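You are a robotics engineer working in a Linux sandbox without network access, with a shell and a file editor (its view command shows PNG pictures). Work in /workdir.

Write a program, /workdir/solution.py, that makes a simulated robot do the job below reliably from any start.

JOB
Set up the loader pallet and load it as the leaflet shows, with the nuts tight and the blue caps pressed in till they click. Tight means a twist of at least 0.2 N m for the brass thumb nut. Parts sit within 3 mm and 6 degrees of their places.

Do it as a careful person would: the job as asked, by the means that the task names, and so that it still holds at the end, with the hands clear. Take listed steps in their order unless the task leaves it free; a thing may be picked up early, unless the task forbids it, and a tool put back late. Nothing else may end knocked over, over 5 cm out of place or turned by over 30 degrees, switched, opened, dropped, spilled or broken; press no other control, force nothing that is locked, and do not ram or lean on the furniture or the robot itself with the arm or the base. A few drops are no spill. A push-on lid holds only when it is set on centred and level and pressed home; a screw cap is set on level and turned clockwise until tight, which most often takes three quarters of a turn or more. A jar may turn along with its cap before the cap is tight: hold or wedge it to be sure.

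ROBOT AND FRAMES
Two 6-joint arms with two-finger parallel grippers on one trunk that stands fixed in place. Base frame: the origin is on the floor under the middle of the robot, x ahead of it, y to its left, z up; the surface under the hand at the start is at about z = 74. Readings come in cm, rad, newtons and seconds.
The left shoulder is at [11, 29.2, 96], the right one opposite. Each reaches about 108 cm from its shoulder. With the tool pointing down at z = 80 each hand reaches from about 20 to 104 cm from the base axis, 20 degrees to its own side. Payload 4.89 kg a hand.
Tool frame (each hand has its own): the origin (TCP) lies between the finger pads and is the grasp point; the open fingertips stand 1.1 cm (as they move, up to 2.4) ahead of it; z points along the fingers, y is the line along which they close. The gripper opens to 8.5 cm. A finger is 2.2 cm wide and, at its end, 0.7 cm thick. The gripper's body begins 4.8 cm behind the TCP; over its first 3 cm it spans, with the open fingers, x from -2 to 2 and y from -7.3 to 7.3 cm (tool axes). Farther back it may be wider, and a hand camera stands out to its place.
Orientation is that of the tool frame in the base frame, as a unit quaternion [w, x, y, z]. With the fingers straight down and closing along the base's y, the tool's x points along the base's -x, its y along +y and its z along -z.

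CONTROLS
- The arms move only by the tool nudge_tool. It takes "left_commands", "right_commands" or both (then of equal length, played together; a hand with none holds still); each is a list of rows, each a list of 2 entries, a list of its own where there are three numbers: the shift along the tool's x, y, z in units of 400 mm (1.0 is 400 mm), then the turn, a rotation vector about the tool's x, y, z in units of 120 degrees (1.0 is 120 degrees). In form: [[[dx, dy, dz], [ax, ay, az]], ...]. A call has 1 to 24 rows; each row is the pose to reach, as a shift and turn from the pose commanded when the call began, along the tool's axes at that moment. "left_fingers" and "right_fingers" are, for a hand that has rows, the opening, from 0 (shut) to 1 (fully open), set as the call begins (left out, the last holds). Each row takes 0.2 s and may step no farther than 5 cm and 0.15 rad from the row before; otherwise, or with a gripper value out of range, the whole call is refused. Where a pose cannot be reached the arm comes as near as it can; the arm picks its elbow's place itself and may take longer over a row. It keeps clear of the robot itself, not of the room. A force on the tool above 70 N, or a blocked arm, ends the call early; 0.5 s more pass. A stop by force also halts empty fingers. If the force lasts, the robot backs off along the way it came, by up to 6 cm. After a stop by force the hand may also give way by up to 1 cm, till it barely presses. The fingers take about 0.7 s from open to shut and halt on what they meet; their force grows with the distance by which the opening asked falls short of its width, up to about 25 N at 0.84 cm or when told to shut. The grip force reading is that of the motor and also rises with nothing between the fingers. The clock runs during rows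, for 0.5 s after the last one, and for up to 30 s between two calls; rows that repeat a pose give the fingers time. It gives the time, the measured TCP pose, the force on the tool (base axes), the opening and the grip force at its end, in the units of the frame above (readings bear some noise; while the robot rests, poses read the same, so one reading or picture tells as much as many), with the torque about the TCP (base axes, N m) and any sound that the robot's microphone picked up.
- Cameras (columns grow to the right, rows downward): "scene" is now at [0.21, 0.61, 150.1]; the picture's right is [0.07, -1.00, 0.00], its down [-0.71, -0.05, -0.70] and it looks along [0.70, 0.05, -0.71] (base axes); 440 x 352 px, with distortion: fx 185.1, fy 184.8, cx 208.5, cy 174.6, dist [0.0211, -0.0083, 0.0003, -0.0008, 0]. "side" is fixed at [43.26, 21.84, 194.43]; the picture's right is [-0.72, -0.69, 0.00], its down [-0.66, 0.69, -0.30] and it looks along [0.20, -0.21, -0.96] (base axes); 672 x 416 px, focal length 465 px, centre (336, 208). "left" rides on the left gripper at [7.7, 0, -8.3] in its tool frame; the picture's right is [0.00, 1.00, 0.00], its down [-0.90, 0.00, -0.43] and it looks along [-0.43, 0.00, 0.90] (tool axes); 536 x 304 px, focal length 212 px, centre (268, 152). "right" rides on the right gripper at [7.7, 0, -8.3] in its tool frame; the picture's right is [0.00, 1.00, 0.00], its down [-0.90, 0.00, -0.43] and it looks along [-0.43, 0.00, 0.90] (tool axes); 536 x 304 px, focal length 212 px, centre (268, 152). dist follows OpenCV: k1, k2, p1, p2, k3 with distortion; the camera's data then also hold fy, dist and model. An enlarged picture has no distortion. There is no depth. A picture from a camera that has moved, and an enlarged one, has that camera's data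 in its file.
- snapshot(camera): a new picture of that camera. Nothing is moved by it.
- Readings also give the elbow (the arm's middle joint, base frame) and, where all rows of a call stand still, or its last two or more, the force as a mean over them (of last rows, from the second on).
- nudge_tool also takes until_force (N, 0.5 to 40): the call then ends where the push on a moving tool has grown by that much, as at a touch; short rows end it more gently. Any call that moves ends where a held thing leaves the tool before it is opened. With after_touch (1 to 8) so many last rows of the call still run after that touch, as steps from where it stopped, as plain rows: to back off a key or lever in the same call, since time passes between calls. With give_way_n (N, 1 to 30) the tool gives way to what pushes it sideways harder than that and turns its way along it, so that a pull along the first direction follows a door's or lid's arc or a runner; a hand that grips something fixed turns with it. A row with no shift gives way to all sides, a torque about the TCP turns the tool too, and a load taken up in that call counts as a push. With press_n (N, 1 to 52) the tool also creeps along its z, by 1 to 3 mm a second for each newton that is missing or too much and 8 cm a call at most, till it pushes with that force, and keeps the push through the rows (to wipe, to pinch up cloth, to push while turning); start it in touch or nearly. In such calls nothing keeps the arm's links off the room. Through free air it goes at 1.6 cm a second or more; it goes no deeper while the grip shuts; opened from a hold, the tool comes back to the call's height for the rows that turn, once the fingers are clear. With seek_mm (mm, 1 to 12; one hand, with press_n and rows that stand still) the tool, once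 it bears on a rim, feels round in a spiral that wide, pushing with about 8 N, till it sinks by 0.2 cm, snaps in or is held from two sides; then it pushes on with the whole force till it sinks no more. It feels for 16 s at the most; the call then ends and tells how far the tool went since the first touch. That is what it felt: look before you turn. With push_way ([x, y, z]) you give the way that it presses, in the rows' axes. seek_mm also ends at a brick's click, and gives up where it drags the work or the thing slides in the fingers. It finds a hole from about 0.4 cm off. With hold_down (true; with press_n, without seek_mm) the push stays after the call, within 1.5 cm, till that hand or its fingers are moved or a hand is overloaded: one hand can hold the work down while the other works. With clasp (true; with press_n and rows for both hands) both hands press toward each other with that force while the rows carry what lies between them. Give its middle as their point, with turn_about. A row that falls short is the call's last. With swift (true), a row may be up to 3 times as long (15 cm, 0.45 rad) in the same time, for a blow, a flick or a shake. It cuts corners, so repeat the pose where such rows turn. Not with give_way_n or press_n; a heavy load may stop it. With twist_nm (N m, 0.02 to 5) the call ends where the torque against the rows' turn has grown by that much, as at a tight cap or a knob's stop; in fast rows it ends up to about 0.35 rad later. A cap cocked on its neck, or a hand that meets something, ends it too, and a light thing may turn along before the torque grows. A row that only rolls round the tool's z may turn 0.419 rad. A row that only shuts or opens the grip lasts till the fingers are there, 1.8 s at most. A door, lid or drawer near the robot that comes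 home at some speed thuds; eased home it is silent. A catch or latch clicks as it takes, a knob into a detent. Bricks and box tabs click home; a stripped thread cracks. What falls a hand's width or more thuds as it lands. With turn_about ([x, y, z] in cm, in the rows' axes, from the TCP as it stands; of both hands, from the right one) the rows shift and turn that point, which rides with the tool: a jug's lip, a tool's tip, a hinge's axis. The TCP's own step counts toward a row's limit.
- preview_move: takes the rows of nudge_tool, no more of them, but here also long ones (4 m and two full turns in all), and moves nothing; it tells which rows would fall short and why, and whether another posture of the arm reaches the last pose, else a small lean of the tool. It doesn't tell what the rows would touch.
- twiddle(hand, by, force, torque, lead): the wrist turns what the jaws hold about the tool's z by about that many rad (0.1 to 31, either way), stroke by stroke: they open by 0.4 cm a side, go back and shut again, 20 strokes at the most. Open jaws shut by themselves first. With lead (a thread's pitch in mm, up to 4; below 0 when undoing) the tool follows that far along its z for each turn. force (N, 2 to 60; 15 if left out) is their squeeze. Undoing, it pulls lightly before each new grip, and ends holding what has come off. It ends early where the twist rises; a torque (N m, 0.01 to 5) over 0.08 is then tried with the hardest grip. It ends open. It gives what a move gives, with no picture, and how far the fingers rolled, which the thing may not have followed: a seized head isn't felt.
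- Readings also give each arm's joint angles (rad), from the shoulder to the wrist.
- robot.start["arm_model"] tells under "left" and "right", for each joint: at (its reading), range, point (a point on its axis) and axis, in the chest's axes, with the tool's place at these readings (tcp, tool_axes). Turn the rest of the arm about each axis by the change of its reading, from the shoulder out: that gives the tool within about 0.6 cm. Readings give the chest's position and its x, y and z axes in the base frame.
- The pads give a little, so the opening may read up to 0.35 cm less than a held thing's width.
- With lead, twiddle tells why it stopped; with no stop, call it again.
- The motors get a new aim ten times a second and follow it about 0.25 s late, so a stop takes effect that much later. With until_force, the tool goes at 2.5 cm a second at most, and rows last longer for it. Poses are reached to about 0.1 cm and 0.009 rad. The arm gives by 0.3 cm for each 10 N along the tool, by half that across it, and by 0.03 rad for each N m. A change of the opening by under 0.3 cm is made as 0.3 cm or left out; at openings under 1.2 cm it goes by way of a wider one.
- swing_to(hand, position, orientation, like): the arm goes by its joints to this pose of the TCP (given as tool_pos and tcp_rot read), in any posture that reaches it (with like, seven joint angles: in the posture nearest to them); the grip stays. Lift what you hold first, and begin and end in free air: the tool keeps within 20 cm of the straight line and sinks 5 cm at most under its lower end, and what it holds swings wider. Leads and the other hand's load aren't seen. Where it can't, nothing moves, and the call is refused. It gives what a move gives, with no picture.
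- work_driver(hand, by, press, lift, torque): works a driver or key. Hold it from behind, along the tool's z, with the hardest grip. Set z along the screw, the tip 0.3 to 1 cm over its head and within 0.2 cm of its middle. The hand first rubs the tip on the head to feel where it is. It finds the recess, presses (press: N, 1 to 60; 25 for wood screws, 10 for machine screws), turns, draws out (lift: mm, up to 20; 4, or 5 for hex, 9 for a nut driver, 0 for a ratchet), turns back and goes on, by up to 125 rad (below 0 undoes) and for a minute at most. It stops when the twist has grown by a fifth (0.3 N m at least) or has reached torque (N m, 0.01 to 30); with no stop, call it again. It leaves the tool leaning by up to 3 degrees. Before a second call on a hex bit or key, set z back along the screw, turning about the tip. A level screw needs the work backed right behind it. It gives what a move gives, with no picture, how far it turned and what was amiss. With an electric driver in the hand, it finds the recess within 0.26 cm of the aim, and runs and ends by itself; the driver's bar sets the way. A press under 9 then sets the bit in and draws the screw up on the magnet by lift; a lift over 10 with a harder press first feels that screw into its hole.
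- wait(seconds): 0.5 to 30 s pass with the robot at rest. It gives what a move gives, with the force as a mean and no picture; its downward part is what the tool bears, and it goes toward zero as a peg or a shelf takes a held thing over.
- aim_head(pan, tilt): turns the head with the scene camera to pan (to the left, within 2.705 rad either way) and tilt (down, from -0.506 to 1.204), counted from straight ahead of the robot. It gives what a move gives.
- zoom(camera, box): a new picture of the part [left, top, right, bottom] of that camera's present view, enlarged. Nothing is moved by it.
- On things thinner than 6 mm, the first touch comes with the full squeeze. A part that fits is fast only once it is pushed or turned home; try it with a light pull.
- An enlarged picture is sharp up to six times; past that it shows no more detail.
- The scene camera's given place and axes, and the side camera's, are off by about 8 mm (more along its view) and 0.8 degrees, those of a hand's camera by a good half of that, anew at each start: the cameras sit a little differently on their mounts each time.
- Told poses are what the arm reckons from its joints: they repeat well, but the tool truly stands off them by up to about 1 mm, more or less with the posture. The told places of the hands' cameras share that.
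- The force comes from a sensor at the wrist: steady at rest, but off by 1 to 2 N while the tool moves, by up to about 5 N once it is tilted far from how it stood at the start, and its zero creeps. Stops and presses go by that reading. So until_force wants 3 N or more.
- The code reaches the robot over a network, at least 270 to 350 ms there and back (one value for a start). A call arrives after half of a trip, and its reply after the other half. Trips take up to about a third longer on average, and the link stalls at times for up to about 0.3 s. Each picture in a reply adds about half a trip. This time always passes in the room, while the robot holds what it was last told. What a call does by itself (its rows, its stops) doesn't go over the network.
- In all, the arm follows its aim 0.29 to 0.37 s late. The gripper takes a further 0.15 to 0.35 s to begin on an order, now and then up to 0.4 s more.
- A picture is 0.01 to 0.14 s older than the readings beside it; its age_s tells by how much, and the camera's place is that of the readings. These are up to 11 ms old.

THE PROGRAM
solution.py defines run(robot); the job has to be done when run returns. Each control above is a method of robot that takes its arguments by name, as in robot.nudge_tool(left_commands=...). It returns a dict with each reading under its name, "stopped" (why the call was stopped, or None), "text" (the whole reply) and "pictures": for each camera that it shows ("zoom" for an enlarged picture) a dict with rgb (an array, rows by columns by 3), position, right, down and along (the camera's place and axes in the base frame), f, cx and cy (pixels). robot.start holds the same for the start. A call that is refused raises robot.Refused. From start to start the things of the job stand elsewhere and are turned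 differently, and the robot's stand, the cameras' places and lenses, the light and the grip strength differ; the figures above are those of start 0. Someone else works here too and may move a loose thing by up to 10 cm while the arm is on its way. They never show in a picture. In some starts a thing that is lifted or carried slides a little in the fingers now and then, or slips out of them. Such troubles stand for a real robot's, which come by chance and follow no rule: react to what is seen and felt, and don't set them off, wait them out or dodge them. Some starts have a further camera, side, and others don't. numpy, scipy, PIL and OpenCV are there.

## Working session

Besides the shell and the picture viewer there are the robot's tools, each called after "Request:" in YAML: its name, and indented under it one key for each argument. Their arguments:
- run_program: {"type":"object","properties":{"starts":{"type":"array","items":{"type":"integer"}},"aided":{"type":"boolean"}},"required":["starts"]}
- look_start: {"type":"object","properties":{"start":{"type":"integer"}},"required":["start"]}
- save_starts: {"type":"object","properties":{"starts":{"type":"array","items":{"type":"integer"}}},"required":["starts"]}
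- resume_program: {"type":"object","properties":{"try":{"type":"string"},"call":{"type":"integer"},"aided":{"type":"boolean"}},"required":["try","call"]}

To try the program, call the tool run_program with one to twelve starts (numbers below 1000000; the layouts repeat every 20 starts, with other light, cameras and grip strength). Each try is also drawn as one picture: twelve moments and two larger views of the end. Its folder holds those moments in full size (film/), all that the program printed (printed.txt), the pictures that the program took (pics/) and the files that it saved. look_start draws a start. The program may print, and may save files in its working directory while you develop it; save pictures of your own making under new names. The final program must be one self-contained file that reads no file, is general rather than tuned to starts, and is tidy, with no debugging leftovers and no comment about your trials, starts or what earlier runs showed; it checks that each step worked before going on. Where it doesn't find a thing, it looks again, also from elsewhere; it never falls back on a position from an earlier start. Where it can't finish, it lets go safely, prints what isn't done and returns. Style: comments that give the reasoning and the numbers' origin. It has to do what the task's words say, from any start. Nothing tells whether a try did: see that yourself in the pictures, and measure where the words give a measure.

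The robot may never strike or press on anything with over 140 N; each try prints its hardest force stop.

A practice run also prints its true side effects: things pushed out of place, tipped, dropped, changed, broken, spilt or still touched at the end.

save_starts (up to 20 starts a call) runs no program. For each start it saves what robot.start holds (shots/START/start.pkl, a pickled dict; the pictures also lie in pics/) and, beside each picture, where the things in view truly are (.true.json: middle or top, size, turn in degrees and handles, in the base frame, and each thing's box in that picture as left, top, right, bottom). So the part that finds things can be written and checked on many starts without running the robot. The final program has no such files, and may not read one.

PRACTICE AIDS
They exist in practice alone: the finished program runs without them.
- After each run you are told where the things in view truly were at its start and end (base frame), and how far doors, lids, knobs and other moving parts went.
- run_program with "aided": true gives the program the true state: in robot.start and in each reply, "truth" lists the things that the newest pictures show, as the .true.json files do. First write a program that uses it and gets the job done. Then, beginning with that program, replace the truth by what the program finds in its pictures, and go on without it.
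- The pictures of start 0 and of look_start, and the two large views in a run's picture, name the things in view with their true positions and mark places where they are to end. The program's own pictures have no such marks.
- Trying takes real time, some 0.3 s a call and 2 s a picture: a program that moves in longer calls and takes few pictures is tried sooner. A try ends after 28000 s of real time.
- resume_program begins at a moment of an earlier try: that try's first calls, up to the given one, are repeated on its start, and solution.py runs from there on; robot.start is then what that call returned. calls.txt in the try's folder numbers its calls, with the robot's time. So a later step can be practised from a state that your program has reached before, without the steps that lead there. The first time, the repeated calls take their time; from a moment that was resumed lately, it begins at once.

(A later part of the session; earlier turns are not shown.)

View /tmp/a.png

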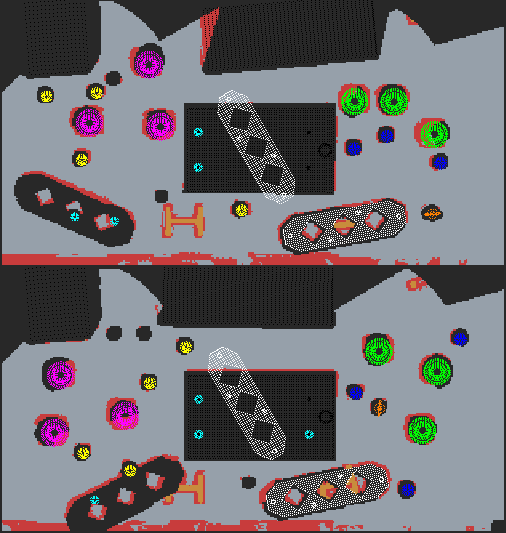

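```bash
cd /workdir && for r in 008_start3 009_start3 010_start3 011_start3; do echo "== $r"; sed -n '/^def run/,$p' runs/$r/solution.py | cut -c1-220 | head -60; done | head -150; head -c 3500 runs/010_start3/printed.txt
```

```text
== 008_start3
def run(robot):
    b = Bot(robot); L = Arm(b,'left'); Rr = Arm(b,'right')
    studs=[[59.61,9.79],[68.40,9.78],[59.58,-17.81],[68.38,-17.82]]
    for k,(sp,st) in enumerate([([59.54,19.39],studs[0]),([59.2,29.3],studs[2])]):
        L.go(sp+[88],DOWN,4); L.go(sp+[79]); L.go(sp+[74.45+tip(2.7)],step=1); L.grip(0,'grip')
        L.go(sp+[88]); L.go(st+[88]); L.go(st+[78.15+0.3+tip(2.7)+0.45],hold=2,tag='over'); zoom_at(b,'left',b.pose('left')[0]+[0,0,-3],4,f'over{k}')
        r=L.rel([0,0,-1.5],step=0.15,until_force=4,tag='down')
        if k==1: r=L.call([L.cmd]*5,press_n=8,seek_mm=3,tag='seek')
        zoom_at(b,'left',b.pose('left')[0]+[0,0,-3],4,f'down{k}')
        for i in range(5):
            b.last=robot.twiddle(hand='left',by=6.3 if k==0 else 31,force=15,torque=0.3,lead=1.25); L.cmd=b.pose('left'); L.say('tw'); print(b.last['left_tcp_rot'], b.last['left_joint angles'][-1], [x for x in b.last if 
            if b.last['stopped'] or 'torque' in b.last['text'] or 'twist' in b.last['text']: break
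        zoom_at(b,'left',b.pose('left')[0]+[0,0,-3],4,f'tw{k}')
        L.rel([0,0,8],fingers=4); zoom_at(b,'left',st+[78],4,f'done{k}')
== 009_start3
def run(robot):
    b = Bot(robot); L = Arm(b,'left'); Rr = Arm(b,'right')
    studs=[[59.61,9.79],[68.40,9.78],[59.58,-17.81],[68.38,-17.82]]
    st=studs[0]
    L.go(st+[88],Rz(140)@DOWN,4); L.go(st+[80.1],hold=2); L.grip(0,'grip')
    def roll(a, st, **kw):
        n=int(np.ceil(abs(a)/st)); p,R=L.cmd
        r=L.call([(p,R@Rot.from_rotvec([0,0,a*k/n]).as_matrix()) for k in range(1,n+1)],**kw); print(yawof(b.pose('left')[1]),end=' '); L.say('roll'); return r
    for i in range(3):
        r=roll(1.5,0.2,twist_nm=0.1)
        if r['stopped']: break
    for i in range(8):
        roll(0.1,0.05)
    L.grip(4); L.rel([0,0,8]); L.go([50,40,100],DOWN)
    R=Rr; pc=[59.595,-4.01]
    hub=[52.28,-48.22]
    R.go(hub+[92],DOWN,4.6); R.go(hub+[78.6+tip(3.2)],step=2); R.grip(0,'grip'); R.rel([0,0,8],hold=2,tag='lift'); zoom_at(b,'right',b.pose('right')[0]+[0,0,3],1.6,'hub_held')
    R.go(pc+[R.cmd[0][2]]); R.rel([0,0,-4.3],tag='over'); R.rel([0,0,-3.2],step=0.3,until_force=5,tag='down'); R.grip(4.6); R.rel([0,0,8])
    cap=[64.09,-30.43]
    R.go(cap+[90],DOWN,2.8); R.go(cap+[75.55+tip(1.4)],step=2); R.grip(0,'grip'); R.rel([0,0,11],hold=2,tag='lift'); zoom_at(b,'right',b.pose('right')[0]+[0,0,-2],3,'cap_held')
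    p=b.pose('right')[0]; R.go(pc+[89]); R.go(pc+[82.4+0.3+1.55+tip(1.4)],hold=2,tag='over'); zoom_at(b,'right',b.pose('right')[0]+[0,0,-3],3,'cap_over')
    R.rel([0,0,-1.6],step=0.15,until_force=4,tag='down'); zoom_at(b,'right',b.pose('right')[0]+[0,0,-3],3,'cap_down')
    for i in range(8):
        R.rel([0,0,-0.15],hold=2,tag='push')
    zoom_at(b,'right',b.pose('right')[0]+[0,0,-3],3,'cap_push')
    R.grip(2.8); R.rel([0,0,6]); zoom_at(b,'right',pc+[82],3,'cap_done')
    mk=[62.88,-46.66]
    R.go(mk+[92],DOWN,2); R.go(mk+[77.5+tip(0.4)],step=2); R.grip(0,'grip'); R.rel([0,0,6],hold=2,tag='lift'); zoom_at(b,'right',b.pose('right')[0]+[0,0,-2],2,'mk_held')
    ring=[63.96,-21.91]
    R.go(ring+[86],Rz(90)@DOWN); R.rel([0,0,-3.7],tag='over'); R.rel([0,0,-1.6],step=0.15,until_force=4,tag='down'); R.grip(2); R.rel([0,0,8]);  zoom_at(b,'right',ring+[78],2,'mk_done')
== 010_start3
def run(robot):
    b = Bot(robot); L = Arm(b,'left'); R = Arm(b,'right')
    for i in range(7):
        r=R.rel([0,0,-0.15],hold=2,tag='push')
        if r['right_force'][2]>32: break
    print(list(r.keys()))
    zoom_at(b,'right',b.pose('right')[0]+[0,0,-3],3,'cap_push')
    R.rel([0,0,1.0],hold=2,tag='up'); R.rel([0,0,0.3],hold=2,tag='pull'); R.rel([0,0,0.3],hold=2,tag='pull')
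    R.rel([0,0,-0.6],hold=2,tag='back')
    R.grip(2.8); R.rel([0,0,8]); R.go([55,-40,100])
    st=[59.61,9.79]
    L.go(st+[88],Rz(140)@DOWN,4); L.go(st+[80.0],hold=2); L.grip(0,'grip')
    def roll(a, st, **kw):
        n=int(np.ceil(abs(a)/st)); p,R=L.cmd
        r=L.call([(p,R@Rot.from_rotvec([0,0,a*k/n]).as_matrix()) for k in range(1,n+1)],**kw); print(yawof(b.pose('left')[1]),end=' '); L.say('roll'); return r
    for i in range(6):
        r=roll(0.8,0.1,twist_nm=0.15)
        if r['stopped']: break
    for i in range(6):
        roll(0.02,0.05)
== 011_start3
def run(robot):
    b = Bot(robot); L = Arm(b,'left'); R = Arm(b,'right')
    def roll(a, st, **kw):
        n=int(np.ceil(abs(a)/st)); p,R=L.cmd
        r=L.call([(p,R@Rot.from_rotvec([0,0,a*k/n]).as_matrix()) for k in range(1,n+1)]+[(p,R@Rot.from_rotvec([0,0,a]).as_matrix())],**kw); print('roll',yawof(b.pose('left')[1]),r['left_moment'][2],r.get('heard'),r['left
    for i in range(12):
        r=roll(0.06,0.06)
        if r.get('heard'): break
    L.grip(4); L.rel([0,0,10]); L.go([50,40,100],DOWN)
    # settling
    def mv(p,ease,hold):
        p0,R0=b.pose('right'); d=np.array(p)-p0; n=max(1,int(np.ceil(np.linalg.norm(d)/4.5)))
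        ts=list(np.arange(1,n+1)/n)
        rows=[[list(map(float,R0.T@d*t/40)),[0,0,0]] for t in ts+[1]*hold]
        b.last=robot.nudge_tool(right_commands=rows); a=b.pose('right')[0]; b.last=robot.wait(seconds=0.5); c=b.pose('right')[0]
        print('mv',np.round(d,2),hold,'err',np.round(a-p,2),np.round(c-p,2),b.last['right_tcp_rot'])
    for hold in (0,1,2):
        mv([70,-20,95],0,hold); mv([70,-20,95],0,hold); mv([70,-20,95],0,hold); mv([70,-20,90],0,hold); mv([55,-45,95],0,hold)
    for k in range(6): mv([55+0.03*k,-45+0.03*k,95],0,1)
    print(b.last.get("right joints allow a turn about the tool's z of"))
    # both faces of the flag
    for yaw in (80,-80):
        look(b,'right',[62.9,-46.7,78.5],24,yaw,10,1,off=10); zoom_at(b,'right',[62.9,-46.7,78],4,'flag%d'%yaw)
push 637.2 [59.6, -3.93, 85.25] F [-1.3, -1.8, 6.7] M [0.07, 0.0, 0.03] w 1.4 42.1 []
push 638.8 [59.61, -3.93, 85.24] F [-1.8, -1.9, 9.3] M [0.04, 0.01, 0.03] w 1.4 42.1 []
push 640.3 [59.6, -3.93, 85.24] F [-0.2, -2.5, 13.2] M [0.06, -0.01, 0.02] w 1.4 42.0 []
push 641.8 [59.62, -3.92, 85.23] F [-3.1, -3.1, 15.6] M [0.06, 0.05, 0.03] w 1.4 41.9 []
push 643.3 [59.57, -3.95, 85.17] F [-2.1, -3.9, 17.7] M [0.02, -0.03, 0.04] w 1.4 41.8 ['heard: snap']
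push 644.8 [59.59, -3.92, 85.17] F [-4.5, -5.5, 20.4] M [0.0, 0.0, 0.03] w 1.4 41.6 []
push 646.3 [59.59, -3.94, 85.16] F [-5.5, -3.9, 24.2] M [-0.05, 0.07, 0.03] w 1.4 41.8 []
['stopped', 'text', 't', 'left_tool_pos', 'left_tcp_rot', 'left_force', 'left_mean force', 'left_moment', 'left_width', 'left_grasp_force', 'left_joint angles', 'left_elbow', 'right_tool_pos', 'right_tcp_rot', 'right_force', 'right_mean force', 'right_moment', 'right_width', 'right_grasp_force', 'right_joint angles', 'right_elbow', "right joints allow a turn about the tool's z of", 'chest position', 'chest axes', 'head pan, tilt', 'pictures']
up 648.5 [59.57, -3.94, 85.17] F [2.1, -1.2, 2.1] M [0.04, -0.14, 0.02] w 1.4 41.7 []
pull 650.0 [59.56, -3.89, 85.16] F [-0.3, -0.7, -5.5] M [0.08, -0.05, 0.02] w 1.4 41.7 []
pull 651.6 [59.59, -3.88, 85.45] F [0.2, -0.3, -7.2] M [0.03, 0.03, 0.01] w 1.4 41.5 []
back 653.1 [59.57, -3.9, 85.15] F [-1.0, -1.4, 2.2] M [0.07, 0.0, 0.02] w 1.4 41.7 []
grip 667.2 [59.61, 9.77, 79.95] F [-0.2, 0.9, -0.1] M [-0.08, -0.03, 0.0] w 2.68 41.8 []
94.3 roll 669.7 [59.61, 9.77, 79.93] F [-0.2, 0.5, -0.3] M [-0.04, -0.03, 0.08] w 2.68 41.7 []
82.8 roll 671.2 [59.6, 9.77, 79.93] F [-0.1, 1.2, -0.5] M [-0.12, -0.03, -0.2] w 2.68 41.5 ['stopped in row 3 (left hand): the torque grew by the amount asked; the commanded pose is now the measured one']
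82.8 roll 672.4 [59.6, 9.77, 79.93] F [0.8, 0.7, -0.4] M [-0.02, 0.0, 0.17] w 2.68 41.8 []
81.5 roll 673.5 [59.6, 9.77, 79.93] F [-0.2, 0.3, -0.9] M [-0.1, -0.15, 0.21] w 2.68 41.6 []
80.3 roll 674.6 [59.6, 9.77, 79.93] F [0.5, -0.1, -1.2] M [-0.07, -0.15, 0.22] w 2.68 41.8 []
79.3 roll 675.7 [59.6, 9.77, 79.93] F [1.4, -0.1, -1.0] M [-0.05, 0.02, 0.28] w 2.68 41.9 []
78.2 roll 677.0 [59.6, 9.77, 79.92] F [-0.5, 0.3, -0.4] M [-0.05, -0.05, 0.31] w 2.68 41.8 []
76.9 roll 678.2 [59.6, 9.77, 79.92] F [0.6, 0.0, -0.5] M [-0.07, -0.07, 0.31] w 2.64 42.2 []
```

```bash
cd /workdir && head -c 5000 runs/008_start3/printed.txt | cut -c1-330; echo; sed -n 1,16p runs/009_start3/printed.txt | cut -c1-200; grep -h "heard\|left_mean\|Ok\|allow" runs/012_start0/moves.txt | head -3 | cut -c1-300; head -5 runs/012_start0/moves.txt | cut -c1-300; cat shots/0/pics/000_scene.true.json | head -c 1500
```

```text
grip 195.6 [59.59, 19.42, 76.86] F [0.5, 0.5, -0.2] M [-0.06, 0.08, 0.01] w 2.68 41.9 []
over 200.4 [59.61, 9.76, 81.26] F [0.3, 0.6, -0.8] M [-0.06, 0.03, 0.0] w 2.68 42.1 []
down 202.9 [59.65, 9.76, 80.83] F [0.2, 0.4, 0.0] M [-0.06, -0.02, 0.0] w 2.68 42.3 ["stopped in row 5 (left hand): the force on the tool changed by as much as was asked; the commanded pose now lies on the row's line, as far along as the tool got"]
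tw 233.4 [59.6, 9.78, 80.76] F [0.2, 1.1, -0.7] M [-0.17, 0.02, 0.01] w 4.08 0.2 ['fingers rolled: 6.301', 'strokes: 4']
[0.001, 0.006, 1.0, -0.003] 0.312 ['left_elbow']
tw 263.7 [59.63, 9.79, 80.67] F [-0.1, 0.7, -0.8] M [-0.1, -0.01, -0.01] w 4.08 0.1 ['fingers rolled: 6.301', 'strokes: 4']
[0.0, 0.017, 1.0, -0.008] 0.283 ['left_elbow']
tw 294.2 [59.6, 9.83, 80.57] F [0.9, 1.4, -0.6] M [-0.19, 0.12, 0.01] w 4.08 0.1 ['fingers rolled: 6.301', 'strokes: 4']
[0.0, 0.027, 1.0, -0.011] 0.264 ['left_elbow']
tw 324.6 [59.59, 9.84, 80.45] F [-0.1, 1.0, -1.0] M [-0.12, -0.02, 0.0] w 4.08 0.2 ['fingers rolled: 6.301', 'strokes: 4']
[0.003, 0.035, 0.999, -0.02] 0.239 ['left_elbow']
tw 354.4 [59.54, 9.86, 80.38] F [-0.1, 1.2, -0.4] M [-0.16, -0.03, 0.0] w 4.08 0.1 ['fingers rolled: 6.301', 'strokes: 4']
[0.002, 0.047, 0.999, -0.024] 0.213 ['left_elbow']
grip 363.9 [59.17, 29.34, 76.72] F [0.6, 0.4, 0.3] M [-0.09, 0.07, 0.02] w 2.68 41.9 []
over 372.0 [59.7, -17.77, 81.27] F [0.3, 0.2, -1.4] M [-0.02, 0.05, 0.0] w 2.68 41.7 []
down 374.7 [59.64, -17.79, 80.65] F [-0.9, 0.8, -0.4] M [-0.15, -0.05, 0.0] w 2.68 41.1 ["stopped in row 6 (left hand): the force on the tool changed by as much as was asked; the commanded pose now lies on the row's line, as far along as the tool got"]
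seek 380.6 [59.66, -17.8, 80.61] F [0.2, 0.9, 0.0] M [-0.07, 0.02, 0.01] w 2.68 41.2 ['the left tool went since the first touch: [0.01, -0.01, -0.04]', 'stopped in row 5 (left hand): it sank and bears again, or is held from two sides; the commanded pose is now the measured one']
tw 447.2 [59.49, -17.85, 80.27] F [0.6, 0.6, -1.2] M [-0.06, 0.09, -0.01] w 3.96 0.1 ['fingers rolled: 19.024', 'strokes: 7']
[-0.005, 0.996, -0.088, -0.002] -2.642 ['left_elbow']
tw 510.9 [59.62, -17.86, 80.1] F [-0.6, 0.6, -0.6] M [-0.09, -0.08, -0.01] w 4.08 0.0 ['fingers rolled: 15.708', 'strokes: 6']
[-0.003, 0.996, -0.088, 0.0] -2.644 ['left_elbow']
tw 545.7 [59.54, -17.84, 80.08] F [-0.2, 1.2, -0.7] M [-0.15, -0.03, -0.02] w 4.08 0.1 ['fingers rolled: 3.159', 'strokes: 4', 'stopped: the twist at the wrist rose to the torque asked for']
[-0.002, 0.222, 0.975, 0.001] 0.225 ['left_elbow']

grip 556.4 [59.65, 9.73, 80.12] F [-0.6, -0.5, 0.1] M [-0.17, 0.05, 0.0] w 2.72 41.6 []
54.0 roll 558.9 [59.56, 9.74, 80.08] F [-4.1, -2.8, -0.4] M [-0.06, -0.08, 0.01] w 2.72 41.3 []
-31.7 roll 561.4 [59.54, 9.79, 80.07] F [-3.4, 0.1, 0.2] M [-0.05, -0.02, 0.01] w 2.72 41.7 []
-117.6 roll 564.8 [59.64, 9.82, 80.03] F [-0.2, 0.5, -0.2] M [-0.14, -0.08, 0.0] w 2.72 42.2 []
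-123.4 roll 566.9 [59.64, 9.82, 80.03] F [-0.2, 0.4, -3.7] M [-0.12, -0.07, -0.01] w 2.72 42.1 []
-129.1 roll 568.4 [59.65, 9.81, 80.02] F [-0.4, 0.4, -4.5] M [-0.08, -0.03, 0.0] w 2.72 42.0 []
-135.0 roll 569.7 [59.65, 9.81, 80.02] F [-0.9, 0.2, -4.5] M [-0.07, -0.12, 0.01] w 2.72 41.8 []
-140.6 roll 571.0 [59.65, 9.8, 80.02] F [0.2, 0.1, -4.2] M [-0.06, 0.05, 0.01] w 2.72 41.8 []
-146.5 roll 572.3 [59.66, 9.8, 80.02] F [0.3, -0.3, -4.1] M [0.01, 0.07, 0.01] w 2.72 42.4 []
-152.1 roll 573.6 [59.66, 9.8, 80.02] F [-0.6, 0.3, -4.2] M [-0.09, -0.06, 0.0] w 2.72 41.9 []
-157.9 roll 575.0 [59.66, 9.79, 80.02] F [0.0, 0.3, -4.4] M [-0.07, 0.01, 0.01] w 2.72 42.1 []
-163.4 roll 576.3 [59.66, 9.79, 80.01] F [-0.2, 0.2, -4.6] M [-0.07, -0.02, 0.01] w 2.72 41.7 []
grip 591.5 [52.22, -48.2, 80.97] F [0.1, 0.4, 0.3] M [0.13, 0.05, 0.03] w 3.2 41.4 []
lift 593.1 [52.26, -48.19, 88.95] F [0.2, -0.3, -7.0] M [0.02, 0.03, 0.01] w 3.2 42.3 []
over 598.6 [59.55, -4.08, 84.8] F [0.0, -0.7, -7.1] M [0.08, -0.01, 0.01] w 3.2 41.8 []
down 601.6 [59.61, -4.11, 82.2] F [0.4, -0.3, -5.1] M [0.08, 0.04, 0.02] w 3.2 41.8 ["stopped in row 11 (right hand): the force on the tool changed by as much as was asked; the commanded pose now lies
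2.0 l follow<find_bench rows 6 op 8.5  -> [41.97, 55.99, 107.99] err [-0.03, -0.01, -0.01] roll -0.73 F [0.1, 0.0, -0.1] Mz -0.01 w 8.50  
5.6 r follow<find_bench rows 13 op 8.5  -> [41.9, -55.98, 108.02] err [-0.1, 0.02, 0.02] roll 0.73 F [0.4, -0.2, -0.2] Mz 0.01 w 8.50  
13.0 l follow<travel<calibration_views rows 13 op 8.5  -> [75.48, 14.47, 91.36] err [0.02, 0.16, -0.11] roll -0.06 F [0.9, 2.0, 1.3] Mz -0.13 w 8.50  
18.0 l follow<travel<calibration_views rows 11 op 8.5  -> [80.8, 18.47, 90.54] err [0.03, 0.0, -0.05] roll 1.12 F [-0.7, -0.6, -0.8] Mz -0.02 w 8.50  
21.4 l follow<travel<calibration_views rows 10 op 8.5  -> [77.89, 13.77, 91.66] err [0.02, 0.02, -0.04] roll 2.60 F [-0.6, -0.5, -0.7] Mz -0.04 w 8.50  
{"time_s": 0.0, "things": [{"name": "plate spacer", "centre": [62.2, 45.6, 74.8], "size": [2.0, 2.0, 1.5], "yaw": 7.0, "tilt": 0, "foot_top_z": [74.0, 75.5]}, {"name": "plate spacer", "centre": [67.1, 23.7, 74.8], "size": [2.0, 2.0, 1.5], "yaw": 174.0, "tilt": 0, "foot_top_z": [74.0, 75.5]}, {"name": "plate spacer", "centre": [96.5, 35.9, 74.8], "size": [2.0, 2.0, 1.5], "yaw": 52.0, "tilt": 0, "foot_top_z": [74.0, 75.5]}, {"name": "plate spacer", "centre": [61.1, 35.8, 74.7], "size": [2.0, 2.0, 1.5], "yaw": 92.0, "tilt": 0, "foot_top_z": [74.0, 75.5]}, {"name": "pocket plate", "centre": [63.8, 45.5, 76.0], "size": [30.6, 8.4, 2.3], "yaw": -113.0, "tilt": 4, "foot_top_z": [73.9, 78.2], "box": [112, 172, 159, 197]}, {"name": "pocket plate", "centre": [59.9, -21.7, 76.5], "size": [30.6, 8.4, 2.3], "yaw": -80.0, "tilt": 0, "foot_top_z": [75.4, 77.7], "box": [230, 187, 290, 204]}, {"name": "cast blank", "centre": [84.8, 24.3, 77.7], "size": [6.7, 6.7, 7.3], "yaw": -99.0, "tilt": 0, "foot_top_z": [74.0, 81.3], "box": [174, 151, 185, 164]}, {"name": "finished hub",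 "centre": [91.1, -24.2, 77.6], "size": [6.6, 6.6, 7.2], "yaw": -26.0, "tilt": 0, "foot_top_z": [74.0, 81.2], "box": [253, 148, 264, 161]}, {"name": "cast blank", "centre": [100.3, 27.2, 77.7], "size": [6.7, 6.7, 7.3], "yaw": -14.0, "tilt": 0, "foot_top_z": [74.0, 81.3], "box": [175, 136, 185, 148]}, {"name": "finished hub", "centre": [91.0, -34.0, 77.6], "size": [6.6, 6.6, 7.2], "yaw": 81.0, "tilt": 0, "foot_top_z": [74.0
```

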